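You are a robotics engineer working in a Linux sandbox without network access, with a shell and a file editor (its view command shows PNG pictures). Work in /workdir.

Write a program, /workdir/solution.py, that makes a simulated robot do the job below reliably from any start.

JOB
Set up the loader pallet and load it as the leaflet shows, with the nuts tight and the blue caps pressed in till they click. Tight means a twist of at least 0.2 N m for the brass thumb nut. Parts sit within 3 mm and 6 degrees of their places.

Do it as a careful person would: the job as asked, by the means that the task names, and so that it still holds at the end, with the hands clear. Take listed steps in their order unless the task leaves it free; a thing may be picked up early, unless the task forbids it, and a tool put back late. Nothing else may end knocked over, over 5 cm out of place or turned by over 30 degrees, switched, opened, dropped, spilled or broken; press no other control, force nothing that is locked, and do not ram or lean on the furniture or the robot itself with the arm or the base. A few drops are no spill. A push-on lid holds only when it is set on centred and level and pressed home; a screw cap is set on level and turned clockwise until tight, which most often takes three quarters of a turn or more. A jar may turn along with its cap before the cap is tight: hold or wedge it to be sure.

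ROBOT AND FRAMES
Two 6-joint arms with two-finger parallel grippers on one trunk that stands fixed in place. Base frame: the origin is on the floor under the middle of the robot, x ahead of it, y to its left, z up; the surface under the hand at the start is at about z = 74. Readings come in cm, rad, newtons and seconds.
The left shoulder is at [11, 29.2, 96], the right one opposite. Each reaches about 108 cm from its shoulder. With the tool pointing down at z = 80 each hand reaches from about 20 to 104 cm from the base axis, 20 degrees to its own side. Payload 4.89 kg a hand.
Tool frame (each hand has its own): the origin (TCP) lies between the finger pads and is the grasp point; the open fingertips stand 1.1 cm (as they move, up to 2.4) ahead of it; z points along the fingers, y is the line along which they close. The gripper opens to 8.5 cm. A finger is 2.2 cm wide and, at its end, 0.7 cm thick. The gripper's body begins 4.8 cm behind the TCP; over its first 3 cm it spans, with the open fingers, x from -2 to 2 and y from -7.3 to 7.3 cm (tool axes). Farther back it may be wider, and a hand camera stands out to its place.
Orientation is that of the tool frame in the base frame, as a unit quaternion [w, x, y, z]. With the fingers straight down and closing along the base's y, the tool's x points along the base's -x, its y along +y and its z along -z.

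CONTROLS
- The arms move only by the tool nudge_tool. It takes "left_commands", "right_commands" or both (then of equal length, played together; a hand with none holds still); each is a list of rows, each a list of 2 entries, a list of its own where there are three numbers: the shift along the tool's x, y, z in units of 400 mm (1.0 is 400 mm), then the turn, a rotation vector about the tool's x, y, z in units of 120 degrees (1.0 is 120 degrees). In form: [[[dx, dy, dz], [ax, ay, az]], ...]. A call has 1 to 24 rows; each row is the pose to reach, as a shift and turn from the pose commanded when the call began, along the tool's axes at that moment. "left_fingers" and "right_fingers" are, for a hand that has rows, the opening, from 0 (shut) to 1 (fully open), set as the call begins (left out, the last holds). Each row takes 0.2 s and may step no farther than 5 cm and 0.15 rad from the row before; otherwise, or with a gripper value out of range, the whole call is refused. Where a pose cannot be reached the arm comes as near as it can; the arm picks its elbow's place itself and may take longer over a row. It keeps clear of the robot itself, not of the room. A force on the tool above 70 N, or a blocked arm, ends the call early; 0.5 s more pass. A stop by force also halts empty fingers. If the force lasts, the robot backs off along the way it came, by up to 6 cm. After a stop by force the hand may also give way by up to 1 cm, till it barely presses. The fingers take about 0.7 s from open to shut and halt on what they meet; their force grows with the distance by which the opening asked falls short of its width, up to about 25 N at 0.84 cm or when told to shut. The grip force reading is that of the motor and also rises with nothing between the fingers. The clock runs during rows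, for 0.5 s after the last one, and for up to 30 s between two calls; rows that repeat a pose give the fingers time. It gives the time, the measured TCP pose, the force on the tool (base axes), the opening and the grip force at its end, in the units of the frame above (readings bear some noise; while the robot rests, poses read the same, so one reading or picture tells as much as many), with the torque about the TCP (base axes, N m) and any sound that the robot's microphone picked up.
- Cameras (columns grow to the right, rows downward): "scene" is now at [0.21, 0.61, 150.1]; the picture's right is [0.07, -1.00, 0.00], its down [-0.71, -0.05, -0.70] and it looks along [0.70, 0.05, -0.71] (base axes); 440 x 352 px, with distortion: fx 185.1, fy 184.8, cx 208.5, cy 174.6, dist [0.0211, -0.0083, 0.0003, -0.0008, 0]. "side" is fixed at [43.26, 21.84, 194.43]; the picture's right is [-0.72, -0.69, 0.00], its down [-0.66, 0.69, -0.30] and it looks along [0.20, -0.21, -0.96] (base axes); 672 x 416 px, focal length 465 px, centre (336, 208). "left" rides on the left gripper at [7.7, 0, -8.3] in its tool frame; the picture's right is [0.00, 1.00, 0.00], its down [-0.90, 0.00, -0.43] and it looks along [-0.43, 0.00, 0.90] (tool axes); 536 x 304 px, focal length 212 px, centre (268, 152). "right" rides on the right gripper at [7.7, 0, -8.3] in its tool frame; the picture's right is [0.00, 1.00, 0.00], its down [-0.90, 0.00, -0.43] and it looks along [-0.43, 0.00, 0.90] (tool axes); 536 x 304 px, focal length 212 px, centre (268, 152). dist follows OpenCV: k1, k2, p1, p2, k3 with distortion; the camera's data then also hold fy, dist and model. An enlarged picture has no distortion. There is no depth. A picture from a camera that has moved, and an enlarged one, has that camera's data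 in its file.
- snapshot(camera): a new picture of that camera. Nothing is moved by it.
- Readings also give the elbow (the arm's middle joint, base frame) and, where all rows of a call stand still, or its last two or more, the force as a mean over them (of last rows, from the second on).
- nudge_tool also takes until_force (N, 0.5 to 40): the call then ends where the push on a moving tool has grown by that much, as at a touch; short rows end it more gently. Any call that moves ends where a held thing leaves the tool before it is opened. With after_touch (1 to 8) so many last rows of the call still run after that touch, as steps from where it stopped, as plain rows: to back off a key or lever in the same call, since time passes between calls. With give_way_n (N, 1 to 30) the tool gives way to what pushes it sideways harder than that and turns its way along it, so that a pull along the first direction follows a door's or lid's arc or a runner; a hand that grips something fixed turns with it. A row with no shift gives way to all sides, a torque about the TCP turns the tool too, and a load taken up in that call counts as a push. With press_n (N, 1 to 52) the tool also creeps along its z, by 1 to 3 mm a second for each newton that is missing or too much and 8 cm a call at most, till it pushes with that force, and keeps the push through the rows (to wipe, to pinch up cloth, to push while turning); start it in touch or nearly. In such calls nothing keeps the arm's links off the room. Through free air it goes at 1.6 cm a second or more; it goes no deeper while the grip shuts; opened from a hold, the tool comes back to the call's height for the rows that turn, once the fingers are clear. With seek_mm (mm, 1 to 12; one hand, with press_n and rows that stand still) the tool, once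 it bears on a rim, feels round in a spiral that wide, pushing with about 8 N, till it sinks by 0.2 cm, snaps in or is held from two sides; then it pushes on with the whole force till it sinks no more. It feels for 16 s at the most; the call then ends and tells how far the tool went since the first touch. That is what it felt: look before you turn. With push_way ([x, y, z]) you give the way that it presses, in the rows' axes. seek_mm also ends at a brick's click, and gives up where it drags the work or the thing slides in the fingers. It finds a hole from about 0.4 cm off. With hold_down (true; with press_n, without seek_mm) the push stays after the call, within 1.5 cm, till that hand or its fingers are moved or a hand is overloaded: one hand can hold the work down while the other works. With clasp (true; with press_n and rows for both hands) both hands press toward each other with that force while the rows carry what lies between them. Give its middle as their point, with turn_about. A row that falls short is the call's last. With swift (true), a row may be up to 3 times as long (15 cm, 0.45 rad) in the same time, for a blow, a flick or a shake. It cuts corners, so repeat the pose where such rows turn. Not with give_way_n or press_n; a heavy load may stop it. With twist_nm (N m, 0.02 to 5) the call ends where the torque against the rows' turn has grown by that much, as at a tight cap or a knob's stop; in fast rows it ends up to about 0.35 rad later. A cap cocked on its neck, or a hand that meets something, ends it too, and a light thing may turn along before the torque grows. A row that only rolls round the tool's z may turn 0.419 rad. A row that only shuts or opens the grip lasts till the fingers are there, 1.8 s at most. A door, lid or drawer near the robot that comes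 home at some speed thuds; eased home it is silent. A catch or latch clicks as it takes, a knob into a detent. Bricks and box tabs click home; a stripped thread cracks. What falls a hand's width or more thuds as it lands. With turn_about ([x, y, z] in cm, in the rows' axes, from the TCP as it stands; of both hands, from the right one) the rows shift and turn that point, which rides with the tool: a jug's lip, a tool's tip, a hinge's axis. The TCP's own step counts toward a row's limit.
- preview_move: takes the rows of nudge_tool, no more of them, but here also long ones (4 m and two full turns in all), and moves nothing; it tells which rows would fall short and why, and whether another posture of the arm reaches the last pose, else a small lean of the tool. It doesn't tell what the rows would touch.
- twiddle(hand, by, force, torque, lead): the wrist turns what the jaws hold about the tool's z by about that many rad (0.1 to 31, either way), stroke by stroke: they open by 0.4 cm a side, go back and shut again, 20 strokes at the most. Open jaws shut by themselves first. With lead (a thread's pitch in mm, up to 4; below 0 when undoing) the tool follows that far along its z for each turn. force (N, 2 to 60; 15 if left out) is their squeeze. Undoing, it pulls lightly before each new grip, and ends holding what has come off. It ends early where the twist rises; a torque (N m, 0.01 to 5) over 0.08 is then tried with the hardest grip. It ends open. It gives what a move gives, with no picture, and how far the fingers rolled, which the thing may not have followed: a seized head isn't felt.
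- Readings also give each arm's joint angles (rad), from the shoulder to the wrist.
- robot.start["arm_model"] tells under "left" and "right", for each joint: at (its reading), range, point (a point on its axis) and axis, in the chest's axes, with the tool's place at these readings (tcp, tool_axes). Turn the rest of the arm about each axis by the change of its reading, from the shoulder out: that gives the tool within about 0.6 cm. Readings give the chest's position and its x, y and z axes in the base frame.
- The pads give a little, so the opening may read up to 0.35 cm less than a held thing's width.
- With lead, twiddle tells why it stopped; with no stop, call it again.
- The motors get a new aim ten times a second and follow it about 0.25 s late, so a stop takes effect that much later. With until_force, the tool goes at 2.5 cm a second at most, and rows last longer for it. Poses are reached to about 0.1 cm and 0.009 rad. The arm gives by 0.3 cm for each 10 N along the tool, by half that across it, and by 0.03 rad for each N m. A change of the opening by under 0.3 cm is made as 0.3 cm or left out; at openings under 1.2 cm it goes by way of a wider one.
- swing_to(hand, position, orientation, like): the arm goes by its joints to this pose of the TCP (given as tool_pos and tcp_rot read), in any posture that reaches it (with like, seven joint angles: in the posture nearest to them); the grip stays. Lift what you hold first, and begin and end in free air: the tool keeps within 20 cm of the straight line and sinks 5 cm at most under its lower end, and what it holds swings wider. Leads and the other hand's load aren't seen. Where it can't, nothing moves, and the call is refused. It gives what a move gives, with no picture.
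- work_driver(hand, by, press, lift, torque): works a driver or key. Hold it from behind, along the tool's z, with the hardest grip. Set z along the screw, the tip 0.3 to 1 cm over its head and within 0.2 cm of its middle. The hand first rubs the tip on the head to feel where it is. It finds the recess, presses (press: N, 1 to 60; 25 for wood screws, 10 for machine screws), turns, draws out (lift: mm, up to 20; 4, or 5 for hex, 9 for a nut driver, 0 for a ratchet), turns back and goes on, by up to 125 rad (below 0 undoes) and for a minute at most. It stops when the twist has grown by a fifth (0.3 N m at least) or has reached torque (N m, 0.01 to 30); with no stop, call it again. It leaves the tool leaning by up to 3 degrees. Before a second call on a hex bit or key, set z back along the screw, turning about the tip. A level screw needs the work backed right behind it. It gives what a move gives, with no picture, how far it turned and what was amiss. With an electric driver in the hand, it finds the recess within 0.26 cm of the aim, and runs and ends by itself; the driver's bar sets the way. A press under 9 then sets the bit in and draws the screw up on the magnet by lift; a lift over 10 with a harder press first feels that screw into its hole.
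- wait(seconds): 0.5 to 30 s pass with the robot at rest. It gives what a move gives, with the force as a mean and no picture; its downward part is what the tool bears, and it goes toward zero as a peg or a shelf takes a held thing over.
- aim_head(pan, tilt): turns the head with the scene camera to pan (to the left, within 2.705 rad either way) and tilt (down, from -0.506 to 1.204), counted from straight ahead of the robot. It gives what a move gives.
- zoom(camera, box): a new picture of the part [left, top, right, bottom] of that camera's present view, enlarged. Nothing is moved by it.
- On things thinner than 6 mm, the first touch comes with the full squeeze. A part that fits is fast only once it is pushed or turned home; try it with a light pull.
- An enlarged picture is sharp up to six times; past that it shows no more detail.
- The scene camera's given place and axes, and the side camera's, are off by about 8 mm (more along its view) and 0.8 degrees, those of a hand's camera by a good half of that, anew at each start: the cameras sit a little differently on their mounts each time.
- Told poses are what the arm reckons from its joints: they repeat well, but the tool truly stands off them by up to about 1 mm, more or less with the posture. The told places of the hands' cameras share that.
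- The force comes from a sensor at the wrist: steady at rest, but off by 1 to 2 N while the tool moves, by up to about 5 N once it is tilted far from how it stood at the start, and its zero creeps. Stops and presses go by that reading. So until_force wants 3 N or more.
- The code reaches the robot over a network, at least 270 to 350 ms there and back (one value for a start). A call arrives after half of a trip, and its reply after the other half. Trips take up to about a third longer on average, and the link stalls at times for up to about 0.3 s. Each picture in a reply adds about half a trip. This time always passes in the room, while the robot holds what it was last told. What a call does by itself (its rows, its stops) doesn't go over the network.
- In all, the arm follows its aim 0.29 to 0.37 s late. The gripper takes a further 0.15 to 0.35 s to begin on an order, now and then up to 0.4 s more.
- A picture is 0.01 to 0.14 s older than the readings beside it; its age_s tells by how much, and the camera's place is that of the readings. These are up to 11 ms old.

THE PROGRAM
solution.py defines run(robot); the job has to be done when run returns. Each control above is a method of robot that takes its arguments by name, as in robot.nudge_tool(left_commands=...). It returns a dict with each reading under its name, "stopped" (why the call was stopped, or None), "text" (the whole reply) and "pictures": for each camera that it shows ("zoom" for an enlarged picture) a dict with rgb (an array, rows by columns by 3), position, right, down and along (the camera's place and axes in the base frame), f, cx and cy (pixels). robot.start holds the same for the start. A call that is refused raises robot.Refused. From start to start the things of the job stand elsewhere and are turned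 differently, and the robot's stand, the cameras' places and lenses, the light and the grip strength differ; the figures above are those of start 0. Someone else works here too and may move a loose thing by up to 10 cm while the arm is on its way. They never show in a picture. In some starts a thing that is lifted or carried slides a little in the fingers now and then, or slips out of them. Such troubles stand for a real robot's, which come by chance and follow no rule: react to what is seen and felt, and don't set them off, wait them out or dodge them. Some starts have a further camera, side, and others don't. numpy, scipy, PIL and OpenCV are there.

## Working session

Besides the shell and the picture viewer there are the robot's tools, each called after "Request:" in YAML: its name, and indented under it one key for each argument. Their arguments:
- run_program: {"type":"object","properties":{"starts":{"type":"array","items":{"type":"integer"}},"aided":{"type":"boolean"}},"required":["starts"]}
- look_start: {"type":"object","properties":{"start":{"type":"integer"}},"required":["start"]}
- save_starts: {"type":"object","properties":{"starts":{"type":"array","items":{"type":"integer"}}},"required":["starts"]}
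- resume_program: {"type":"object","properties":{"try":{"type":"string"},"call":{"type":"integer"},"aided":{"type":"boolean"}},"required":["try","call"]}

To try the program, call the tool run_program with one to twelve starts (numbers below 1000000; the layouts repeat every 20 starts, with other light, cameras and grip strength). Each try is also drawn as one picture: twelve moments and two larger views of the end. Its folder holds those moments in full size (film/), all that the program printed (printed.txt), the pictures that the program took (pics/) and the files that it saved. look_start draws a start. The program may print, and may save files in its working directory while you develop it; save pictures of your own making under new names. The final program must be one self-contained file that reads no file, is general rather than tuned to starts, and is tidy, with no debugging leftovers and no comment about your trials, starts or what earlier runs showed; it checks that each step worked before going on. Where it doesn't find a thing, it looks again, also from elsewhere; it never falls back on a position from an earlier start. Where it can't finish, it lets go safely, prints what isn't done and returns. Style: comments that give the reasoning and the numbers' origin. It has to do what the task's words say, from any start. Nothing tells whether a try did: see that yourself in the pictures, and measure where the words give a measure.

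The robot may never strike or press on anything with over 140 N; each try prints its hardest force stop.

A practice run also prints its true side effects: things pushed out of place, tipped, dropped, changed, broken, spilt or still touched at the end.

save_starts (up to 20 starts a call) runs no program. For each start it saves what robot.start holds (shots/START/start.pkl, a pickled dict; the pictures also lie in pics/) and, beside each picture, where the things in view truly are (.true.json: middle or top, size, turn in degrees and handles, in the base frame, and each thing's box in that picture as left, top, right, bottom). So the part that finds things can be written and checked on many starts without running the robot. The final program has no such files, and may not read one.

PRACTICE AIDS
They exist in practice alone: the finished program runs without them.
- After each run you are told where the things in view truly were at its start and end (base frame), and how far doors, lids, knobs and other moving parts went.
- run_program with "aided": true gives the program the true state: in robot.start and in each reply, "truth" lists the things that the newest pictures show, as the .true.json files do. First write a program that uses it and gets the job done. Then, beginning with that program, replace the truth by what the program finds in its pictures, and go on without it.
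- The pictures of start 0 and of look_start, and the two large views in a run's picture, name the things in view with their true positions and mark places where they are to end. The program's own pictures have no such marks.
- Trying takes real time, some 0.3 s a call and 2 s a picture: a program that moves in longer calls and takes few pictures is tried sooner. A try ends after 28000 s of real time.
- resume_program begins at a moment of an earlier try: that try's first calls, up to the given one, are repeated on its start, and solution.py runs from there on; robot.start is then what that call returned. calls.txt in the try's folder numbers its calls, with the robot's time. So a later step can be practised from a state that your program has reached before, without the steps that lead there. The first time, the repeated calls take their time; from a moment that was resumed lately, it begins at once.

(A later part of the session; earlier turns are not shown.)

```bash
cd /workdir; cat src/f_planning.py
```

```text
# ---------------------------------------------------------------- planning

# The width between the pads, and how low the fingertips go over the part's underside.
GRIPS = {'spacer': (2.0, 0.3), 'nut': (2.7, 0.45), 'cap': (1.4, 1.55), 'hub': (3.2, 4.5), 'blank': (3.3, 4.6),
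         'marker': (0.4, 3.4), 'plate': (1.2, 0.85)}
# A fallen part is taken across its widest band: that one's width, and from where to where it runs on the part.
BANDS = {'spacer': (2.0, 0.1, 1.4), 'nut': (2.7, 0.55, 1.5), 'cap': (2.95, 1.12, 1.4), 'hub': (6.6, 2.6, 3.3),
         'blank': (6.7, 2.65, 3.5), 'marker': (2.4, 0.7, 2.3)}
# A leaning tool reaches farther and gets by the leaflet; upright is best.
TILTS = np.radians([0, 11, -11, 22, -22, 34, -34, 45, -45])
STEEPEST_AT_SITE = {'nut': 0.15, 'cap': 0.4, 'plate': 0.4}
MOST_LEAN = 0.97      # beyond this the gripper's housing comes too near the table
FIRST_STROKE = 3.2    # the turn that a nut gets on its stud before it is let go
LEAST_GAP = 0.2


class Site:
    """A place on the pallet.  The part slides in by depth; the mark is what to aim by."""

    def __init__(self, kind, pose, depth, mark):
        self.kind, self.pose, self.depth, self.mark = kind, pose, depth, mark
        self.thing, self.fault = None, None

    def seats(self, pose):
        """Whether a part at this pose sits here.  The limits allow for the camera's errors."""
        ends = np.outer([-1, 1], (STUD_X, 0, 0)) if self.kind == 'plate' else [(0, 0, 0)]
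        errors = invert(self.pose) @ pose @ symmetries(self.kind)
        turns = angle_between(errors, np.eye(4)) if self.kind == 'marker' else tilt_of(errors)
        return np.any((length(apply(errors, ends) - ends).max(1) < 0.45) & (turns < 0.1))


def lay_out(pallet):
    """All sites, in the leaflet's order."""
    def at(x, y, z=0.0):
        return pallet @ frame((x, y, z))

    top = SPACER_HIGH + PLATE_THICK
    rows = {y: Thing('plate', at(0, y, SPACER_HIGH)) for y in (ROW_Y, -ROW_Y)}
    return ([Site('spacer', at(x, y), STUD_HIGH, Thing('stud', at(x, y))) for x, y in STUDS]
            + [Site('plate', row.pose, STUD_HIGH - SPACER_HIGH, Thing('spaced pallet', pallet)) for row in rows.values()]
            + [Site('nut', at(x, y, top), STUD_HIGH - top, Thing('stud tip', at(x, y))) for x, y in STUDS]
            + [Site('hub', at(x, ROW_Y), top, rows[ROW_Y]) for x in POCKETS_X]
            + [Site('cap', at(x, ROW_Y, HUB_HIGH - CAP_PLUG), CAP_PLUG, Thing('hub', at(x, ROW_Y))) for x in POCKETS_X]
            + [Site('blank', at(x, -ROW_Y), top, rows[-ROW_Y]) for x in POCKETS_X]
            + [Site('marker', at(RING_X, 0), RING_HIGH, Thing('socket', at(RING_X, 0)))])


def symmetries(kind):
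    return spin(np.arange(0, 2 * np.pi - 0.01, np.pi if kind in ('plate', 'marker') else np.pi / 12))


def ideal_hold(kind, tilt):
    """An upright part's pose in the tool frame.  The pads' lowest corner keeps its height at any tilt."""
    width, floor = GRIPS[kind]
    tip = (0.7 * np.sin(tilt), 0, floor + PAD_HALF * abs(np.sin(tilt)))
    tool = frame(tip) @ lean(tilt) @ frame((0, 0, -fingertip(width)))
    if kind == 'plate':
        # By a post, closing toward the plate's middle: its weight can't twist it in the pads then.
        tool = frame((*POST, 0)) @ spin(np.arctan2(POST[1], POST[0]) + np.pi / 2) @ tool
    return invert(tool)


def lean_of(tools):
    return np.pi - tilt_of(tools)


def keeps_above(tools, width, level):
    """Whether the fingertips stay 0.2 cm above a level, and the gripper's body 1.1 cm."""
    boxes = hand_boxes(width)
    fingers, body = (apply(tools, corners_of(part))[..., 2].min(-1) - level for part in (boxes[:6], boxes[6:]))
    return (fingers > 0.2) & (body > 1.1) & (lean_of(tools) < MOST_LEAN)


def releases(kind, hold, width, present):
    """The attitudes in which a held part can be let go on the level 0, the most upright first.

    A part falls upright from well inside the tilt at which it would tip over (0.4 rad for the
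    marker, 0.6 for a hub, 0.8 for a nut).  Else it is laid on its side, or as it is at present.
    """
    shape, across = SHAPES[kind], invert(hold)[:3, 1]
    tilts = [0.17, 0.35, 0.5][:{'marker': 1, 'spacer': 3, 'nut': 3}.get(kind, 2)] + [1.15, 1.57, 1.83]
    turns = [0] + [sign * tilt for tilt in tilts for sign in (1, -1) if kind != 'plate']
    for pose in [*frame(turn=np.outer(turns, across)), present]:
        pose = frame(-spot(pose, shape.middle)) @ pose
        pose = raised(pose, shape.low[2] - apply(pose, shape.skin)[:, 2].min())
        if keeps_above(pose @ invert(hold), width, 0):
            yield pose


def band_holds(thing):
    """The holds for a fallen part as (effort, hold, width), the best first.

    The fingers close level and lean toward the part's top; leaning the other way then stands it up.
    A ring that has rolled against something may have to be taken by its faces instead.
    """
    shape, axis, points = thing.shape, thing.pose[:3, 2], thing.points
    rolls = thing.kind in ('spacer', 'nut') and abs(axis[2]) < 0.25
    tips = lattice(span(0.9, 0.3), [0], np.arange(0, 1.3, 0.2))    # where the fingertips may be from the band's middle
    holds = []
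    for quarter, tilt in itertools.product(range(0, 4, 1 if rolls else 2), span(MOST_LEAN, 0.12)):
        width, *ends = (shape.high[2], shape.middle[2], shape.middle[2]) if quarter % 2 else BANDS[thing.kind]
        band = apply(thing.pose, np.outer(np.linspace(*ends, 5), UP))
        aim = frame(band[2]) @ spin(np.arctan2(axis[1], axis[0]) + quarter * np.pi / 2) @ lean(tilt)
        # The bite is how far inside the pads' border the band lies, on average.
        x, _, z = np.moveaxis(tips[:, None] - apply(invert(aim), band), -1, 0)
        bites = np.clip(np.minimum(PAD_HALF - np.abs(x), z), 0, 0.7).mean(1)
        tools, found = aim @ frame(tips - fingertip(width) * UP), []
        bites *= keeps_above(tools, width, points[:, 2].min())
        for index in np.argsort(-bites, kind='stable')[:min(np.sum(bites > 0.15), 12)]:
            hold = invert(tools[index]) @ thing.pose
            if box_distance(apply(hold, shape.skin), hand_boxes(width + 0.3)).min() > 0.05:
                end = next(releases(thing.kind, hold, width, thing.pose), thing.pose)
                leans = tilt ** 2 + lean_of(end @ invert(hold)) ** 2
                found.append((tilt_of(end) + 2 * (tilt_of(end) > 0.6) + 0.6 * leans + 0.15 / bites[index], hold, width))
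        holds += sorted(found, key=lambda each: each[0])[:1]
    return sorted(holds, key=lambda each: each[0])


class Stance:
    """How a hand takes a part or puts it down: the part's pose as it is held, and the fingers' opening."""

    def __init__(self, cost=np.inf, arm=None, hold=None, width=None, target=None, pose=None, opening=None):
        self.cost, self.arm, self.hold, self.width = cost, arm, hold, width
        self.target, self.pose, self.opening = target, pose, opening

    def __bool__(self):
        return bool(np.isfinite(self.cost))

    @property
    def tool(self):
        return self.pose @ invert(self.hold)


def cheapest(stances):
    return min(stances, key=lambda stance: stance.cost, default=Stance())


class Planner:
    def __init__(self, bench, arms):
        self.bench, self.arms = bench, arms
        self.failed = []    # tool poses at which something went wrong

    def hemmed_in(self, target, without):
        """Whether loose things are in the way of a part that goes straight down to a site, or up from the table."""
        shape = SHAPES[target.kind]
        if isinstance(target, Site):
            # A plate needs the gap beneath it clear as well.
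            skin, start = shape.skin, -SPACER_HIGH * (target.kind == 'plate')
        else:
            # The part is shrunk, since a neighbour that only touches it doesn't hold it down.
            skin, start = shape.middle + (shape.skin - shape.middle) * (1 - 1.1 / (shape.high - shape.low)), 0.9
        others = [other.points for other in self.bench.loose() if other not in without]
        column = np.vstack([apply(target.pose, skin) + height * UP for height in np.arange(start, 7, 0.6)])
        return bool(others) and cKDTree(np.vstack(others)).query(column, distance_upper_bound=0.32)[0].min() < 1

    def stance(self, arm, hold, width, target, without=()):
        """The best way for a hand with this hold to be at a thing or a site."""
        kind, at_site, without = target.kind, isinstance(target, Site), [target, *without]
        depth = target.depth if at_site else 0
        poses = target.pose @ symmetries(kind)
        tools = poses @ invert(hold)
        usable = arm.reaches(tools) & arm.reaches(raised(tools, depth + 1 if at_site else 2))
        usable &= lean_of(tools) < (STEEPEST_AT_SITE.get(kind, 0.9) if at_site else 1.1)
        usable &= (np.abs(tools[:, 2, 1]) < 0.15) | (kind == 'plate')    # the fingers close level
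        if not usable.any() or self.hemmed_in(target, without):
            return Stance()
        poses, tools = poses[usable], tools[usable]
        spare, rolls, _, _ = arm.posture(tools)
        points = self.bench.obstacles(without)
        points = points[length(points[:, :2] - target.pose[:2, 3]) < 45]
        closed = np.minimum(*(arm.clearance(raised(tools, h), width, points) for h in (0, 3)))
        # The camera should see the place, the wrist shouldn't turn for nothing, and a second try should differ.
        top = spot(target.pose, SHAPES[kind].middle) + (SHAPES[kind].middle[2] + depth) * UP
        costs = 0.6 * obstruction(points, top, (raised(tools, 7) @ CAMERA_MOUNT)[:, :3, 3])
        costs += 0.03 * np.abs(rolls - arm.posture(arm.aim)[1])
        costs += 0.1 * np.maximum(1 - spare, 0) + 0.01 * max(0, -arm.side * target.pose[1, 3])
        for tool in self.failed:
            costs += 0.4 * (length(tools[:, :3, 3] - tool[:3, 3]) < 3) * (angle_between(tools, tool) < 0.4)
        stances = []
        for play in (0.9, 0.5):
            opening = width + 2 * play
            gaps = np.minimum(closed, arm.clearance(tools, opening, points))
            if at_site and kind == 'nut':
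                # The hand spins all the way round there, clockwise, which lowers the last joint's angle.
                gaps = np.where(rolls > FIRST_STROKE - ROLL_LIMIT + 0.1, gaps.min(), -1)
            total = np.where(gaps > LEAST_GAP, costs + 2 * np.maximum(0.9 - gaps, 0) + (0.9 - play), np.inf)
            stances.append(Stance(total.min(), arm, hold, width, target, poses[total.argmin()], opening))
        return cheapest(stances)

    def likewise(self, stance, target, without=()):
        """The same hand with the same hold at another target."""
        return self.stance(stance.arm, stance.hold, stance.width, target, without)

    def loaded(self, arm, target):
        """A hand with what it holds at a target."""
        return self.stance(arm, arm.hold, arm.opening, target)

    def stances(self, targets, tilt, without=()):
        """For a tilt, all the ways in which a hand can be at one of the upright targets, best first."""
        found = [self.stance(arm, ideal_hold(target.kind, tilt), GRIPS[target.kind][0], target, without)
                 for target, arm in itertools.product(targets, self.arms) if not is_fallen(target)]
        return sorted(filter(None, found), key=lambda stance: stance.cost)

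    def righting(self, thing, holds, without=()):
        """The best way to take a fallen part by one of the holds."""
        best = Stance()
        for (effort, hold, width), arm in itertools.product(holds, self.arms):
            if effort > best.cost:
                break
            take = self.stance(arm, hold, width, thing, without)
            take.cost += effort
            best = cheapest([best, take])
        return best

    def first(self, targets, without=()):
        """A way to be at one of the targets, with the least tilt."""
        for tilt in TILTS:
            for stance in self.stances(targets, tilt, without):
                return stance
        return cheapest(self.righting(thing, band_holds(thing), without) for thing in targets if is_fallen(thing))

    def direct(self, things, sites):
        """The best way to take one of the things so that the same hand can bring it to one of the sites."""
        best, best_cost = Stance(), np.inf
        for tilt in TILTS:
            leaning = 2 * abs(tilt)
            if best_cost < leaning + 0.2 or abs(tilt) > STEEPEST_AT_SITE.get(sites[0].kind, 1):
                break
            for take in self.stances(things, tilt):
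                if take.cost + leaning < best_cost:
                    cost = take.cost + leaning + min(self.likewise(take, site, [take.target]).cost for site in sites)
                    if cost < best_cost:
                        best, best_cost = take, cost
        return best

    def free_spots(self, thing, attitude, near):
        """Yields the thing as it would lie in that attitude on free spots, the roomy and near ones first.

        Small parts want bare table.  A plate may also lie on the pallet or a rest, as at the start.
        """
        bench, ground, kind = self.bench, self.bench.ground, thing.kind
        on_pallet = bench.over_pallet(ground.points, 1.6)
        surface = ndimage.median_filter(bench.surface, 3)
        taken = (surface != BARE) | on_pallet
        heights = np.select([bench.over_pallet(ground.points), surface == WOOD], [PALLET_THICK, REST_HIGH], 0)
        if kind == 'plate':
            taken &= ~on_pallet & ~ndimage.binary_dilation(surface == WOOD, iterations=4)
        # The thing's old place counts as taken, as something may lie beneath it.
        fittings = bench.pallet.points[bench.pallet.points[:, 2] > bench.pallet.pose[2, 3] + 0.3]
        taken[ground.cells(np.vstack([fittings] + [t.points for t in [thing, *bench.things, *bench.furniture]]))] = True
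        room = ndimage.distance_transform_edt(np.pad(~taken, 1))[1:-1, 1:-1] * ground.step

        places = at_height(ground.points[::3, ::3][room[::3, ::3] > 3], TABLE_Z)
        tilted = tilt_of(attitude) > 0.05
        yaws = np.arange(18 if tilted or kind in ('plate', 'marker') else 1) * (1 + tilted) * np.pi / 18
        poses = (frame(places)[:, None] @ spin(yaws)).reshape(-1, 4, 4)
        hull = cv2.convexHull(apply(attitude, thing.shape.skin)[:, :2].astype(np.float32))
        outline = along_loop(cv2.approxPolyDP(hull, 0.2, True)[:, 0], 1.5)[0]
        cells = ground.cells(apply(poses, at_height(outline, 0)))
        gaps = room[cells].min(1)
        merits = np.minimum(gaps, 5) - 0.04 * length(poses[:, :2, 3] - near[:2]) - 2 * heights[cells].std(1)
        order = np.argsort(-merits)[gaps[np.argsort(-merits)] > 1.0]
        # The best ones lie close together, so the rest are thinned out to get round the table.
        for index in np.r_[order[:300], order[300::11][:700]]:
            yield Thing(kind, raised(poses[index] @ attitude, heights[cells[0][index], cells[1][index]].max()))

    def resting_place(self, arm, sites):
        """How to set the held part down, if possible so that it can go on from there: to its site, or upright."""
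        thing = arm.held
        put = self.first([site for site in sites if site.kind == thing.kind])
        for attitude in releases(thing.kind, arm.hold, arm.opening, arm.load.pose):
            holds = band_holds(Thing(thing.kind, attitude)) if tilt_of(attitude) > 0.6 else []
            fallback = Stance()
            for place in self.free_spots(thing, attitude, (put.pose if put else thing.pose)[:3, 3]):
                stance = self.loaded(arm, place)
                if stance.cost < 1.5:
                    fallback = fallback or stance
                    if holds:
                        can_go_on = self.righting(place, holds[:8]).cost < holds[0][0] + 1
                    else:
                        upright = frame((*place.pose[:2, 3], place.points[:, 2].min() - place.shape.low[2]), yaw_of(place.pose) * UP)
                        can_go_on = not put or self.likewise(put, Thing(thing.kind, upright)).cost < 1.5
                    if can_go_on:
                        return stance
            if fallback:
                return fallback
        return self.loaded(arm, thing)    # back to where it came from

    def culprit(self, targets, spared=()):
        """A way to take a loose thing that is in the way of one of the targets, or of such a thing."""
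        for target in targets:
            tree = cKDTree(Thing(target.kind, target.pose).points)
            others = [other for other in self.bench.loose() if other not in (target, *spared)]
            others = sorted(others, key=lambda other: tree.query(other.points)[0].min())[:7]
            if not self.first([target], others):
                continue
            for other in others[::-1]:    # the farthest first: which ones may stay?
                if self.first([target], [rest for rest in others if rest is not other]):
                    others.remove(other)
            take = self.first(others) or self.culprit(others, [target, *spared])
            if take:
                return take
        return Stance()
```

```bash
cd /workdir; cat src/h_job.py; cat dev/tail.py; cat dev/x_slip.py; cat dev/lib.py
```

```text
# --------------------------------------------------------------------- job

PITCH = 0.125         # of the studs, M8
NUT_PERCH = 0.7       # a nut rests this high over the plate before it is turned
TIGHT = 0.2           # N m, from the job
TOUCH = 4.0           # N; the reading wanders by up to 2 N in a move
SEATED = 0.25         # a part that ends higher than this may stand on something
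FASTENED = ('nut', 'cap')


class Job(Rig):
    def __init__(self, robot):
        super().__init__(robot)
        self.sites, self.planner = [], None
        self.strayed = []     # parts that have to be found again
        self.stance = None    # the last one that a hand went to
        self.searches = 0     # in a row without a find
        self.deadlocks = 0    # times that no way was found to go on

    # ---- seeing a part in the fingers and at its site

    def see_hold(self, arm, view):
        """Fits how the part lies in the fingers; it may have slid or swung between the pads."""
        shape, pivot, is_plate = arm.held.shape, invert(arm.hold)[:3, 3], arm.held.kind == 'plate'

        def fitted(start, spread, reach):
            spread = [*spread, 0.1 if is_plate else FIXED]
            x = fit([view], shape, lambda x: [invert(arm.mount) @ varied(start, x, pivot)], spread, reach)
            return varied(start, x, pivot)

        def score(hold):
            return view.score(shape, view.tool @ hold)[0]

        if is_plate:
            swings = lattice([0], [0], [0, 0.4, 0.8], [0], span(0.3, 0.03), span(0.21, 0.03))
            tries = [view.search(shape, view.tool @ varied(arm.hold, swings, pivot), 0.45)]
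        else:
            slides = [lattice(span(1, 0.2), [0], np.arange(-0.6, 2.5, 0.2), [0], [pitch], [0])
                      for pitch in span(MOST_TILT.get(arm.held.kind, np.pi), np.pi / 16)]
            tries = [view.search(shape, view.tool @ varied(arm.hold, slide, shape.middle), 0.25) for slide in slides]
        likeliest = [invert(view.tool) @ pose for pose, _ in sorted(tries, key=lambda found: -found[1])[:3]]
        near, *far = (fitted(start, [0.5, 0.1, 0.5, 0.03, 0.1], 0.5) for start in [arm.hold, *likeliest])
        # The camera tells a slide along the fingers poorly from one across them, so
        # each freer fit has to be clearly better than the one before.
        hold = near if is_plate else fitted(arm.hold, [0.3, 0.1, FIXED, FIXED, FIXED], 0.3)
        if score(near) > score(hold) + 0.1:
            hold = near
        if max(map(score, far)) > max(score(hold), score(near), 0.3) + 0.1:
            hold = max(far, key=score)
        arm.hold = hold

    def unhidden(self, view, site):
        """The view without the parts that stand round a site or hang over it."""
        around = [thing for thing in self.bench.things if thing.kind not in ('plate', 'spacer')
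                  and length(thing.pose[:2, 3] - site.pose[:2, 3]) > 1]
        return view.without(around + ([view.arm.load] if view.arm.held else []))

    def see_site(self, view, site):
        """Where a site is in this view.  Part and mark share the camera's errors, so these cancel."""
        view, mark = self.unhidden(view, site), site.mark
        turn = 0.005 if mark.shape.radius > 5 else FIXED
        pose = refine([view], mark.shape, mark.pose, [0.15, 0.15, FIXED, FIXED, FIXED, turn], 0.3)
        if view.score(mark.shape, pose)[0] < 0.4:
            return site.pose
        return pose @ invert(mark.pose) @ site.pose

    def see_placed(self, view, site):
        """The pose of the part that sits at a site, or None."""
        view = self.unhidden(view, site)
        pose = settle([view], site.kind, site.pose)
        return pose if view.score(SHAPES[site.kind], pose)[0] > 0.35 and site.seats(pose) else None

    def confirm(self, site, view):
        """Checks that a part sits at its site, in this view or else in a closer one; gives its pose."""
        thing, pose = site.thing, self.see_placed(view, site)
        if pose is None:
            arm = self.face(thing.middle, 24, obstacles=self.bench.obstacles([thing]))
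            pose = self.see_placed(arm.view(thing.points, 3), site) if arm else None
        if pose is None:
            site.thing, site.fault, thing.placed = None, None, False
            raise Lost(thing, 'does not show at its site')
        return pose

    def inspect(self):
        """Looks over the pallet for parts that have left their sites.  Spacers lie hidden; nuts and caps are fast."""
        arm = self.face(self.bench.at(0, 0, 2), 36)
        if arm:
            view = arm.view(self.bench.pallet.points, 2)
            for site in self.sites:
                if site.thing and site.kind not in ('spacer', *FASTENED):
                    self.confirm(site, view)

    # ---- taking and letting go

    def hover(self, stance):
        """Goes over a stance, high enough for the camera to see past the fingers and their load."""
        arm, target, self.stance = stance.arm, stance.target, stance
        height = 8 if not arm.held else (target.depth if isinstance(target, Site) else 0) + 3.5
        opening = None if arm.held else stance.opening
        self.travel(arm, self.aloft(arm, raised(stance.tool, height), opening or arm.opening), opening)

    def is_over(self, stance):
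        """Whether the hand can go straight down to the stance."""
        arm = stance.arm
        above = arm.drawn_in(raised(stance.tool, arm.aim[2, 3] - stance.tool[2, 3]))
        return length(above[:3, 3] - arm.aim[:3, 3]) < 1.5 and angle_between(above, arm.aim) < 0.12

    def pick(self, take):
        arm, thing = take.arm, take.target
        for _ in range(3):
            self.hover(take)
            thing.quality = 0    # this view comes last and is the nearest
            Survey(arm.view(), self.bench).update()
            if thing not in self.bench.things:
                raise Lost(thing, 'has gone from its place')
            take = self.planner.likewise(take, thing)
            if not take:
                return
            if self.is_over(take):
                break
        else:
            raise Lost(thing, 'does not show where it stands')
        if abs(arm.opening - take.opening) > 0.3:
            arm.grip(take.opening)
        if arm.feel(take.tool, TOUCH, 0.5):
            if arm.pose[2, 3] > take.tool[2, 3] + 0.3:
                self.planner.failed.append(take.tool)
                raise Lost(thing, 'is not where the fingers went down')
            arm.rise(0.2)    # that was the table
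        arm.grip(0)
        if abs(arm.opening - take.width) > 0.3:
            arm.grip(take.opening)
            self.planner.failed.append(take.tool)
            raise Lost(thing, 'was missed by the fingers')
        self.bench.things.remove(thing)
        arm.held, arm.hold, thing.failures = thing, take.hold.copy(), 0
        arm.hold[[0, 2], 3] = (invert(arm.pose) @ take.pose)[[0, 2], 3]    # along y the pads centre it
        arm.rise(3)

    def let_go(self, arm, opening):
        thing = arm.release()
        self.bench.things.append(thing)
        arm.grip(opening)
        return thing

    def set_aside(self, arm, sites):
        """Puts the held part down on a free spot, as nearly upright as the hold allows."""
        thing, origin, stance = arm.held, arm.held.middle, self.planner.resting_place(arm, sites)
        if stance:
            self.hover(stance)
            view = arm.view()
            self.see_hold(arm, view)
            Survey(view, self.bench).update()
            stance = self.planner.loaded(arm, stance.target)
        if not stance:
            raise Trouble(f'there is no room to put down a {thing.kind}')
        if not self.is_over(stance):
            self.hover(stance)
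        if not arm.feel(raised(stance.tool, 1), TOUCH, 0.5):
            arm.feel(raised(stance.tool, -0.2), TOUCH, 0.2)
        thing.failures += 1
        # If it stops early at one spot after another, the part hangs lower than is thought.
        if arm.pose[2, 3] > stance.tool[2, 3] + 0.6 and thing.failures < 5:
            self.bench.surface[self.bench.ground.cells(stance.target.points)] = OTHER
            raise Trouble(f'something is in the way under a {thing.kind}')
        settles = thing.kind != 'plate' and tilt_of(stance.pose) > 0.05
        self.let_go(arm, stance.opening + settles)
        thing.pose, thing.shifted = stance.pose, True
        arm.rise(3)
        if settles:
            self.strayed.append(thing)
        elif thing.kind == 'plate':
            self.look(origin, 30)    # it may have hidden something

    # ---- fitting

    def insert(self, arm, site, pose):
        """Lowers the held part into its site; tells whether it has gone in."""
        def gap():
            return arm.load.pose[2, 3] - pose[2, 3] - perch

        perch = {'nut': NUT_PERCH, 'cap': 0.11}.get(site.kind, 0)   # a cap stands proud till it is pressed
        goal = pose @ invert(arm.hold)
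        if not arm.feel(raised(goal, site.depth + 0.5), TOUCH, 0.5):
            arm.feel(raised(goal, perch - 0.15), TOUCH + 1, 0.2)
        # A nut on the stud's rim is hardly higher than one on its middle, so it always feels round.
        if site.kind == 'nut' or SEATED < gap() < site.depth + 0.3:
            arm.press(8, seek_mm=3 if site.kind == 'nut' else 4)
            if gap() > SEATED:
                arm.feel(raised(arm.aim, -gap() - 0.15), TOUCH + 1, 0.2)
        # A part on a rim is a whole depth too high; under half of that it has only slid in the fingers.
        return abs(gap()) < {'nut': 0.35, 'plate': 0.35}.get(site.kind, site.depth / 2)

    def holds_fast(self, arm):
        """A light pull, less than a hub weighs."""
        start = arm.pose
        arm.glide(start)
        before = arm.force[2]
        arm.glide(raised(start, 0.22))
        fast = arm.force[2] < before - 2.5
        arm.glide(start)
        return fast

    def click_in(self, arm):
        """A cap clicks at about 19 N."""
        arm.heard = ''
        for force in (28, 42):
            arm.press(force, 8)
            if 'snap' in arm.heard or 'click' in arm.heard:
                return True
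        return self.holds_fast(arm)

    def screw(self, arm, axis, angle, step, **options):
        """Turns the hand clockwise about an upright axis, sinking with the thread; gives the angle gone."""
        start, before = arm.aim, arm.posture(arm.pose)[1]
        angles = np.linspace(0, angle, int(np.ceil(abs(angle) / step)) + 1)[1:]
        rows = frame(axis - np.outer(np.maximum(angles, 0) * PITCH / (2 * np.pi), UP)) @ spin(-angles) @ frame(-axis) @ start
        for part in np.array_split(rows, (len(rows) - 1) // ROWS + 1):
            stopped = arm.send(part, **options)['stopped']
            if stopped:
                break
        return before - arm.posture(arm.pose)[1], stopped

    def start_nut(self, arm):
        """The first stroke, which takes the thread; tells whether it did."""
        self.screw(arm, arm.load.pose[:3, 3], FIRST_STROKE, ROW_TURN)
        return self.holds_fast(arm)

    def tighten(self, arm, site, axis, opening):
        """Spins a started nut down stroke by stroke, then measures the twist in small steps."""
        end, hold = ROLL_LIMIT - 0.15, ideal_hold('nut', 0)
        for _ in range(14):    # twice as many as the thread takes
            upright = frame(axis) @ spin(yaw_of(arm.aim @ DOWN)) @ invert(hold)
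            arm.glide(upright)
            self.screw(arm, axis, arm.posture(upright)[1] - end, ROW_ROLL)
            zero = arm.twist
            arm.grip(0)
            if abs(arm.opening - GRIPS['nut'][0]) > 0.3:
                arm.grip(opening)
                return False
            near = axis[2] - site.pose[2, 3] < 0.2
            gone, stopped = self.screw(arm, axis, 2 * end - 0.4, ROW_ROLL / (2 if near else 1), twist_nm=0.12)
            axis = axis - gone * PITCH / (2 * np.pi) * UP
            twists = [0]
            while stopped and len(twists) < 16 and max(twists) < 1.5 * TIGHT:
                self.screw(arm, axis, 0.04, 0.04)
                twists.append(arm.twist - zero)
            arm.grip(opening)
            if max(twists) > 1.2 * TIGHT:
                return True
        return False

    def fill(self, site, thing, pose):
        site.thing, thing.placed, thing.pose = thing, True, pose
        # A hub has 2 mm of play in its pocket, and its cap has to follow.
        for cap in self.sites:
            if site.kind == 'hub' and cap.kind == 'cap' and cap.mark.collides(thing):
                cap.pose, cap.mark.pose = pose @ invert(cap.mark.pose) @ cap.pose, pose

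    def place(self, put):
        arm, site, thing = put.arm, put.target, put.arm.held
        thing.failures += 1
        for _ in range(3):
            self.hover(put)
            view = arm.view(np.vstack([arm.load.points, Thing(site.kind, site.pose).points]), 4)
            self.see_hold(arm, view)
            put = self.planner.loaded(arm, site)
            if not put:
                return
            if self.is_over(put):
                break
        else:
            raise Trouble(f'a {site.kind} keeps moving in the fingers')
        if not self.insert(arm, site, self.see_site(view, site) @ invert(site.pose) @ put.pose):
            raise Trouble(f'a {site.kind} did not go in')
        if site.kind == 'cap' and not self.click_in(arm):
            raise Trouble('a cap did not click')
        if site.kind == 'nut' and not self.start_nut(arm):
            raise Trouble('a nut did not take the thread')
        opening = GRIPS['nut'][0] + 1.0 if site.kind == 'nut' else put.opening
        axis = self.let_go(arm, opening).pose[:3, 3]
        self.fill(site, thing, site.pose)
        if site.kind == 'nut':
            site.fault = 'is not tight'
            if self.tighten(arm, site, axis, opening):
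                site.fault = None
        arm.rise(3)
        # The twist and the click have proved a nut and a cap; the others are looked at.
        if site.fault or site.kind not in FASTENED:
            self.travel(arm, self.aloft(arm, raised(put.tool, 8), arm.opening))
            self.fill(site, thing, self.confirm(site, arm.view(thing.points, 3)))

    # ---- the order of work

    def recover(self, thing):
        """Looks for a part round the place where it was last known."""
        if thing in self.bench.things:
            self.bench.things.remove(thing)
        self.seek(thing.kind, at_height(thing.middle[:2] + np.vstack([(0, 0), ring_of(14, 4)]), TABLE_Z))

    def search(self, kind):
        """Looks for a part all over the table from other places, then under the plates, then for a fallen one."""
        self.searches += 1
        if self.searches > 6:
            raise Stuck(f'a {kind} is not to be found')
        plates = [plate for plate in self.bench.loose('plate') if not plate.shifted]
        if plates and self.searches > 1:
            # Spacers and nuts are laid out on the left, so the plate there is the likelier one.
            take = self.planner.first([max(plates, key=lambda plate: plate.pose[1, 3])])
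            if take:
                return self.pick(take)
        if self.searches > 1:
            self.check_leaflet()
        targets = [target for arm in self.arms for target in self.survey_spots(arm, 9 * (-1) ** self.searches)]
        self.seek(kind, targets, fallen=self.searches > 1, slant=0.1 * (self.searches % 5))

    def step(self, sites):
        """One thing to do for these sites, which are all of the kind that is due."""
        kind, planner = sites[0].kind, self.planner
        for arm in self.arms:
            if arm.held:
                baffled = arm.held.failures >= 2    # a fresh grip may help, or something is amiss on the pallet
                ready = arm.held.kind == kind and not is_fallen(arm.held) and not baffled
                put = cheapest(planner.loaded(arm, site) for site in sites if ready)
                if put:
                    return self.place(put)
                self.set_aside(arm, sites)
                return self.inspect() if baffled else None
        if self.strayed:
            self.recover(self.strayed[-1])
            self.strayed.pop()
            return
        things = self.bench.loose(kind)
        if not things:
            return self.search(kind)
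        self.searches = 0
        for site, thing in itertools.product(sites, things):
            if kind not in FASTENED and site.seats(thing.pose):    # it has fallen into place
                return self.fill(site, thing, thing.pose)
        take = planner.direct(things, sites)
        if not take:
            # It goes by way of a free spot, unless something else has to move first.
            take = planner.first(things)
            if not (take and planner.first(sites, [take.target])):
                take = planner.culprit(sites if take else things)
        if take:
            return self.pick(take)
        # What is known of these parts, or of those on the pallet, may be wrong: they are found anew.
        self.deadlocks += 1
        if self.deadlocks > 3:
            raise Stuck(f'no {kind} can be brought to its site')
        self.strayed = [thing for thing in self.bench.loose() if thing in things or self.bench.over_pallet(thing.middle)]

    def work(self):
        """Goes on step by step.  The 20 parts take two steps each; the rest is for mishaps."""
        troubles = 0
        for _ in range(160):
            self.stance = None
            try:
                if not self.sites:
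                    self.prepare()
                    self.sites, self.planner = lay_out(self.bench.pallet.pose), Planner(self.bench, self.arms)
                waiting = [site for site in self.sites if not site.thing]
                if not waiting:
                    return self.inspect()
                self.step([site for site in waiting if site.kind == waiting[0].kind])
            except (Trouble, self.robot.Refused) as trouble:
                print(trouble)
                troubles += 1
                if troubles > (25 if self.sites else 2):
                    raise Stuck('too much has gone wrong')
                if isinstance(trouble, Lost):
                    self.strayed.append(trouble.thing)
                elif self.stance:
                    self.planner.failed.append(self.stance.tool)
        raise Stuck('the work does not get on')

    def lower(self, arm):
        """Lets go of a part for which no spot was found, once it bears on whatever is beneath."""
        arm.feel(raised(arm.aim, TABLE_Z - arm.load.points[:, 2].min() - 0.5), TOUCH, 0.5)
        self.let_go(arm, arm.opening + 1.5)
        arm.rise(3)

    def withdraw(self):
        """Puts down whatever is held and takes the hands clear, whichever of that can be done."""
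        for arm in self.arms if self.bench else ():
            for action in (lambda: arm.held and self.set_aside(arm, []), lambda: arm.held and self.lower(arm),
                           lambda: self.park(arm)):
                try:
                    action()
                except (Trouble, self.robot.Refused) as trouble:
                    print(trouble)

    def report(self):
        left = [f'a {site.kind} {site.fault or "is not in place"}' for site in self.sites if site.fault or not site.thing]
        if not self.sites:
            left = ['nothing has been fitted']
        print('not done: ' + '; '.join(left) if left else 'done')


def run(robot):
    job = Job(robot)
    try:
        job.work()
    except Stuck as reason:
        print('giving up:', reason)
    finally:
        job.withdraw()
        job.report()


# ======== development hooks ========
import pickle as _pk, sys as _sys, time as _time, traceback as _tb
_n = [0]; _t = [0]
np.set_printoptions(suppress=True, precision=2, linewidth=200)
_log = open('moves.txt', 'w')
def _say(*a):
    _log.write('   # ' + ' '.join(str(x) for x in a) + '\n'); _log.flush()
def _d6(a, b, pivot=(0, 0, 0)):
    return np.r_[spot(b, pivot) - spot(a, pivot), np.degrees(turn_of(b @ invert(a)))].round(2)
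def _att(p): return '%s tilt %.0f dir %.0f' % (p[:3, 3].round(2), np.degrees(tilt_of(p)), np.degrees(np.arctan2(p[1, 2], p[0, 2])))
def _wrap(cls, name, after=None, before=None):
    old = getattr(cls, name) if cls else globals()[name]
    def _w(*a, **k):
        memo = before(*a, **k) if before else None
        r = old(*a, **k)
        if after: after(memo, r, *a, **k)
        return r
    if cls: setattr(cls, name, _w)
    else: globals()[name] = _w
def _callers(skip=1):
    f = _sys._getframe(skip + 1); names = []
    while f and f.f_code.co_name != 'run':
        if f.f_code.co_name[0] not in '_<': names.append(f.f_code.co_name)
        f = f.f_back
    return names
def _vi(m, r, self, picture, arm=None):
    self.tag = '%03d_%s' % (_n[0], [n for n in _callers() if n != 'view'][0]); _n[0] += 1
    d = dict(picture); d['png'] = cv2.imencode('.png', d.pop('rgb'))[1]
    if arm: d.update(arm=arm.name, pose=arm.pose, opening=arm.opening, mount=arm.mount, held=arm.held and arm.held.kind, hold=arm.hold)
    _pk.dump(d, open('v%s.pkl' % self.tag, 'wb'))
_wrap(View, '__init__', _vi)
_oread = Arm.read
def _read(self, r):
    _oread(self, r); self._r = r; _t[0] = r['t']; return r
Arm.read = _read
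_os = Arm.send
def _send(self, poses, opening=None, **o):
    try: return _os(self, poses, opening, **o)
    finally:
        r = self._r; o.pop('push_way', 0)
        _log.write('%.1f %s %s rows %d op %s %s -> %s err %s roll %.2f lean %.0f F %s Mz %.2f w %.2f %s %s\n' % (r['t'], self.name[0], '<'.join(_callers(0)[:3]), len(poses), opening and round(opening, 2), o or '', np.round(self.pose[:3, 3], 2).tolist(), np.round(self.pose[:3, 3] - poses[-1][:3, 3], 2).tolist(), self.posture(self.pose)[1], np.degrees(lean_of(self.pose)), self.force.tolist(), self.twist, self.opening, (r.get('stopped') or '')[:110], ' | '.join(l[:200] for l in r['text'].split('\n') if not l.startswith(('left', 'right', 't:', 'chest', 'head ', 'stopped')))[:300]))
        _log.flush()
Arm.send = _send
_wrap(Job, 'see_hold', lambda old, r, self, arm, view: _say('HOLD', view.tag, arm.held.kind, _d6(old, arm.hold, invert(old)[:3, 3]), np.round([view.score(arm.held.shape, view.tool @ h)[0] for h in (old, arm.hold)], 2)), lambda self, arm, view: arm.hold)
_wrap(Job, 'see_site', lambda m, r, self, view, site: _say('SITE', view.tag, site.mark.kind.replace(' ', '_'), _d6(site.pose, r), 'fallback' if r is site.pose else ''))
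_wrap(Job, 'see_placed', lambda m, r, self, view, site: _say('PLACED', view.tag, site.kind, *(('NONE', np.round(self.unhidden(view, site).score(SHAPES[site.kind], settle([view], site.kind, site.pose)), 2)) if r is None else (_d6(site.pose, r), np.round(self.unhidden(view, site).score(SHAPES[site.kind], r), 2)))))
_wrap(Job, 'pick', None, lambda self, take: _say('PICK', take.target.kind, take.arm.name, 'cost %.2f' % take.cost, _att(take.target.pose), 'lean %.0f width %.1f' % (np.degrees(lean_of(take.tool)), take.width), ''.join(sorted(t.kind[0] for t in self.bench.loose()))))
_wrap(Job, 'insert', lambda m, r, self, arm, site, pose: _say('INSERT', site.kind, 'gap %.2f' % (arm.load.pose[2, 3] - pose[2, 3] - {'nut': NUT_PERCH, 'cap': 0.11}.get(site.kind, 0)), r, 'xy', (arm.load.pose - pose)[:2, 3]))
_wrap(Job, 'tighten', lambda m, r, *a: _say('TIGHT', r))
_wrap(Planner, 'resting_place', lambda m, r, self, arm, sites: _say('REST', arm.held.kind, r and (_att(r.pose), 'lean %.0f cost %.2f' % (np.degrees(lean_of(r.tool)), r.cost)), 'cpu %.0f' % (_time.process_time() - m)), lambda *a: _time.process_time())
_wrap(None, 'identify', lambda m, r, views, kind, point: _say('IDENT', views[0].tag, kind, 'at', point, '->', _att(r[0]), 'score %.2f' % r[1], 'cpu %.0f' % (_time.process_time() - m)), lambda *a: _time.process_time())
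_wrap(Survey, 'strays', lambda m, r, self, kind: r and _say('STRAY', self.view.tag, kind, *['%s %.2f' % (p[:2].round(1), s) for p, s in r[:6]]))
_print = print
def print(*a):
    _print('%.0f' % _t[0], *a); _say('PRINT', *a)
def _state(self, what):
    st = dict(pallet=self.bench.pallet.pose, furniture=[(t.kind, t.pose) for t in self.bench.furniture], surface=self.bench.surface,
              things=[(t.kind, t.pose, t.placed, t.quality) for t in self.bench.things], mounts=[a.mount for a in self.arms])
    _pk.dump(st, open('state%03d.pk' % _n[0], 'wb'))
    _say('STEP', what, 'view', _n[0], 'cpu %.0f' % _time.process_time())
_wrap(Job, 'step', None, lambda self, sites: _state(self, sites[0].kind))
_orun = run
def run(robot):
    try: _orun(robot)
    except Exception: _print(_tb.format_exc()[-900:])


# ---- test only: open the fingers somewhere on the way, and see whether the job still gets done
_ohover = Job.hover
_slips = {'n': 0, 'rng': None, 'last': None}
def _hover(self, stance):
    arm = stance.arm
    if _slips['rng'] is None: _slips['rng'] = np.random.default_rng(int(abs(sum(self.robot.start['left_tool_pos'])) * 100) + SEED)
    rng = _slips['rng']
    if arm.held and isinstance(stance.target, Site) and _slips['n'] < 5 and rng.random() < CHANCE.get(arm.held.kind, 0.2):
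        _slips['n'] += 1
        goal = self.aloft(arm, raised(stance.tool, stance.target.depth + 3.5), arm.opening)
        rows = self.aloft(arm, arm.sweep(self.aloft(arm, arm.aim, arm.opening), goal), arm.opening)
        k = int(rng.integers(len(rows)))
        self.travel(arm, rows[max(k - 2, 0)])
        _say('DROP', arm.held.kind, _att(Thing(arm.held.kind, rows[k] @ arm.hold).pose), 'row', k, 'of', len(rows))
        arm.follow(np.concatenate([rows[max(k - 2, 0):k + 3], rows[k + 2:k + 3] if k + 2 < len(rows) else rows[-1:]]), arm.opening + 1.0)
        arm.grip(arm.opening + 1); arm.grip(0)
    return _ohover(self, stance)
Job.hover = _hover
SEED = 0
CHANCE = {'plate': 0.3, 'marker': 0.5, 'spacer': 0.15}
import pickle,glob,time,json,os,sys
exec(open('/workdir/main.py').read())
from PIL import Image
np.set_printoptions(suppress=True,precision=2,linewidth=220)
class FakeRobot:
    def __init__(s,n): s.start=pickle.load(open(f'/workdir/shots/{n%20}/start.pkl','rb'))
def load(f,arms):
    d=pickle.load(open(f,'rb')); d['rgb']=cv2.imdecode(d['png'],1); arm=None
    if 'arm' in d:
        arm=arms[d['arm']=='right']; arm.pose=d['pose']; arm.opening=d['opening']
    v=View(d,arm); v.d=d; v.tag=os.path.basename(f)[1:-4]; return v
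def overlay(v,items,scale=1,rot=True):
    im=cv2.resize(v.image.clip(0,255).astype(np.uint8),None,fx=scale,fy=scale,interpolation=cv2.INTER_CUBIC)
    for k,(kind,pose,*col) in enumerate(items):
        rel=v.relative(pose); p,d,_=v.edges(SHAPES[kind],rel)
        for x,y in (v.pixels(apply(rel,p))*scale).astype(int): im[y,x]=col[0] if col else (0,255,0)
    return np.ascontiguousarray(im[::-1,::-1] if rot and v.arm else im)
def mont(ims,cols,out='/tmp/a.png',labels=None):
    H=max(i.shape[0] for i in ims); W=max(i.shape[1] for i in ims); m=np.zeros((H*((len(ims)-1)//cols+1),W*cols,3),np.uint8)
    for k,i in enumerate(ims):
        y,x=k//cols*H,k%cols*W; m[y:y+i.shape[0],x:x+i.shape[1]]=i
        if labels: cv2.putText(m,str(labels[k]),(x+3,y+12),0,0.42,(255,0,255))
    Image.fromarray(m).save(out)
def truth(s): return json.load(open(f'/workdir/shots/{s%20}/pics/000_scene.true.json'))['things']
KIND={'cast blank':'blank','finished hub':'hub','pocket plate':'plate','brass thumb nut':'nut','yellow lot marker':'marker','plate spacer':'spacer'}
def dataset(d):
    s=int(d.split('start')[1].strip('/')); r=FakeRobot(s); A=[Arm(r,'left'),Arm(r,'right')]
    vs=[load(f,A) for f in sorted(glob.glob(f'/workdir/runs/{d}/v*.pkl'))]
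    c=pickle.load(open(f'/workdir/runs/{d}/cal.pk','rb'))
    for a,(m,P) in zip(A,c): a.mount=m; a.pallet=P
    return s,A,vs
SETS='012_start0 013_start1 013_start2 013_start5 013_start6 013_start7 013_start8 013_start9 013_start11 013_start12 013_start13 012_start15 013_start16 013_start19'.split()
def mapimg(B,T=(),scale=1.6):
    im=np.array([(40,40,40),(150,160,170),(200,140,60),(200,60,60)],np.uint8)[B.surface]
    im=cv2.resize(im,None,fx=scale,fy=scale,interpolation=cv2.INTER_NEAREST)
    C=dict(plate=(255,255,255),spacer=(0,255,255),nut=(255,255,0),cap=(0,0,255),hub=(0,255,0),blank=(255,0,255),marker=(255,128,0))
    for t in [B.pallet]+B.furniture+B.things:
        for x,y in ((t.points[:,:2]-B.ground.low)/B.ground.step*scale).astype(int):
            if 0<=y<im.shape[0] and 0<=x<im.shape[1]: im[y,x]=C.get(t.kind,(0,0,0))
    return np.ascontiguousarray(im.transpose(1,0,2)[::-1,::-1])
def bench_of(d):
    s=int(d.split('start')[1].strip('/')); r=FakeRobot(s); A=[Arm(r,'left'),Arm(r,'right')]
    c=pickle.load(open(f'/workdir/runs/{d}/cal.pk','rb'))
    B=Bench(c[0][1],[Thing(k,p,True) for k,p in pickle.load(open(f'/workdir/runs/{d}/furn.pk','rb'))])
    M,B.surface=pickle.load(open(f'/workdir/runs/{d}/map.pk','rb')); B.things=[Thing(k,p,False,q) for k,p,q in M]
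    return s,A,B
def job_of(d,n=None):
    s=int(d.split('start')[1]); r=FakeRobot(s); J=Job(r)
    fs=sorted(glob.glob(f'/workdir/runs/{d}/state*.pk')); f=fs[0] if n is None else [x for x in fs if int(x[-6:-3])<=n][-1]
    st=pickle.load(open(f,'rb'))
    B=J.bench=Bench(st['pallet'],[Thing(k,p,True) for k,p in st['furniture']]); B.surface=st['surface']
    B.things=[Thing(*t) for t in st['things']]
    for a,m in zip(J.arms,st['mounts']): a.mount=m; a.aim=a.pose=J.parking(a)
    J.sites,J.planner=lay_out(B.pallet.pose),Planner(B,J.arms)
    for t in B.things:
        if t.placed:
            si=min((x for x in J.sites if x.kind==t.kind),key=lambda x:length(x.pose[:3,3]-t.pose[:3,3])); si.thing=t
    return J
def att(p): return '%s tilt %.0f dir %.0f' % (p[:3, 3].round(2), np.degrees(tilt_of(p)), np.degrees(np.arctan2(p[1, 2], p[0, 2])))
```

```bash
cd /workdir; cat dev/t30.py; cat dev/t22.py; cat dev/t27.py; cat dev/show.py; cat /tmp/p1.py; ls /tmp/idents.pk; ls runs | tr '\n' ' '; df -h /workdir | tail -1
```

```text
from lib import *
R=pickle.load(open('/tmp/idents.pk','rb'))
false={60,62,64,75,81,82,86,87,88,89,90,91,93,94,95,96,97,102,103}
for n,p,f in ((59,(66.21,-12.96,76),0),(63,(41.67,-25.4,74.8),1),(155,(66.68,-12.53,76),0),(160,(66.43,-13.14,76),0),(135,(41.35,-35.67,74.8),1),(107,(41.45,11.3,74.8),1)):
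    d='018_start12'; J=job_of(d,n); vs=[load(f'/workdir/runs/{d}/v%03d_examine.pkl'%(n+j),J.arms) for j in (0,1)]
    pose,s=identify(vs,'spacer',np.array(p)); 
    if f: false.add(len(R))
    R.append((d,n,'spacer',p,s,pose,0.5))
def split(v,shape,pose):
    rel=v.relative(pose); p,d,share=v.edges(shape,rel)
    px,n=v.outline(rel,p,d); det=v.detail(pose[:3,3])
    i=np.unique(np.round(px/(0.15*det)),axis=0,return_index=True)[1]; px,n=px[i],n[i]
    out=[]
    for t in ring_of(1,8)[:4]:
        m=np.abs(n@t)>0.7
        out.append(v.agreement(px[m],n[m],0.025*det))
    return [v.agreement(px,n,0.025*det),min(out)]
out=[]
for k,(d,n,kind,p,s,pose,score) in enumerate(R):
    if score<0.3: continue
    J=job_of(d,n); vs=[load(f'/workdir/runs/{d}/v%03d_examine.pkl'%(n+j),J.arms) for j in (0,1)]
    a=np.array([split(v,SHAPES[kind],pose) for v in vs])
    out.append((k,k in false,kind,a[:,0].mean(),a[:,0].min(),a[:,1].mean(),a[:,1].max()))
for o in sorted(out,key=lambda o:o[5])[:34]: print(o[:3],np.round(o[3:],2))
from lib import *
# righting on paper
rng=np.random.default_rng(int(sys.argv[2]))
d=sys.argv[1]
CASES=[('spacer',90),('nut',180),('nut',90),('nut',110),('cap',180),('cap',115),('cap',68),('cap',122),('hub',180),('hub',112),('hub',70),('blank',180),('blank',113),('blank',70),('marker',90),('marker',78)]
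for kind,tilt in CASES:
    J=job_of(d); B,P=J.bench,J.planner; log=[]; t0=time.time()
    t=B.loose(kind)[0]; B.things.remove(t)
    pose=frame(t.pose[:3,3])@spin(rng.uniform(0,6.28))@frame(turn=(0,np.radians(tilt),0))@spin(np.pi/2)@frame(-t.shape.middle)
    t.pose=raised(pose,TABLE_Z-apply(pose,t.shape.skin)[:,2].min()); B.things.append(t)
    sites=[s for s in J.sites if s.kind==kind]
    for it in range(5):
        take=P.first([t]) or P.culprit([t])
        if not take: log.append('STUCK holds %d'%len(band_holds(t))); break
        a,u=take.arm,take.target; B.things.remove(u); a.held,a.hold,a.opening=u,take.hold,take.width; a.aim=a.pose=raised(take.tool,3)
        put=P.resting_place(a,sites)
        log.append('[%s %s w%.1f lean %.0f tip %.2f -> %s]'%(a.name[0],u.kind,take.width,np.degrees(lean_of(take.tool)),apply(take.tool,corners_of(hand_boxes(take.width)[:6]))[:,2].min()-TABLE_Z,put and 'tilt %.0f lean %.0f at %s'%(np.degrees(tilt_of(put.pose)),np.degrees(lean_of(put.tool)),put.pose[:2,3].round(0))))
        if not put: break
        u.pose=put.pose; B.things.append(u); a.held=None; a.aim=a.pose=raised(put.tool,3)
        if u is t and tilt_of(t.pose)<0.6: break
    print(kind,tilt,'%.0fs'%(time.time()-t0),' '.join(log),flush=True)
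from lib import *
import re
ims=[];labs=[]
for arg in sys.argv[1:]:
    d,kind=arg.split(':'); J=job_of(d)
    for l in open(f'/workdir/runs/{d}/moves.txt'):
        m=re.search(r'IDENT (\d+)_examine (\w+) at \[(.*?)\]',l)
        if m and kind in (m[2],'all'):
            vs=[load(f'/workdir/runs/{d}/v%03d_examine.pkl'%(int(m[1])+n),J.arms) for n in (0,1)]
            t=time.time(); pose,score=identify(vs,m[2],np.array(m[3].split(),float))
            print(d,m[1],m[2],att(pose),'%.2f'%score,'%.0fs'%(time.time()-t),'| was',l.split('->')[1].strip(),flush=True)
            for v in vs: ims.append(overlay(v,[(m[2],pose)])[30:270,110:430]); labs.append(d[-6:]+' '+v.tag[:3])
mont(ims,4,labels=labs)
from lib import *
d=sys.argv[1]; pat=sys.argv[2]; cols=int(sys.argv[3]) if len(sys.argv)>3 else 4
s=int(d.split('start')[1].strip('/')); r=FakeRobot(s); A=[Arm(r,'left'),Arm(r,'right')]
import re
vs=[load(f,A) for f in sorted(glob.glob(f'/workdir/runs/{d}/v*.pkl')) if re.search(pat,os.path.basename(f))]
mont([overlay(v,[]) for v in vs],cols,labels=[v.tag for v in vs])
import re
def sub(f, a, b, n=1):
    p='/workdir/src/'+f; s=open(p).read()
    assert s.count(a)>=1, (f,a[:60])
    assert n!=1 or s.count(a)==1, (f,a[:60],s.count(a))
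    open(p,'w').write(s.replace(a,b))
/tmp/idents.pk
002_start0 003_start0 004_start3 005_start3 006_start0 006_start14 006_start16 006_start6 007_start3 008_start3 009_start3 010_start3 011_start3 012_start0 012_start15 013_start1 013_start11 013_start12 013_start13 013_start16 013_start19 013_start2 013_start5 013_start6 013_start7 013_start8 013_start9 014_start3 015_start20 015_start21 015_start24 015_start27 015_start28 015_start30 015_start34 015_start36 015_start37 015_start38 016_start0 016_start1 016_start2 016_start3 016_start5 016_start6 017_start11 017_start12 017_start13 017_start14 017_start15 017_start20 017_start21 017_start7 017_start8 017_start9 018_start12 018_start13 018_start14 018_start15 018_start20 018_start21 018_start7 018_start8 /dev/vda        252G  5.1G   77G   7% /
```

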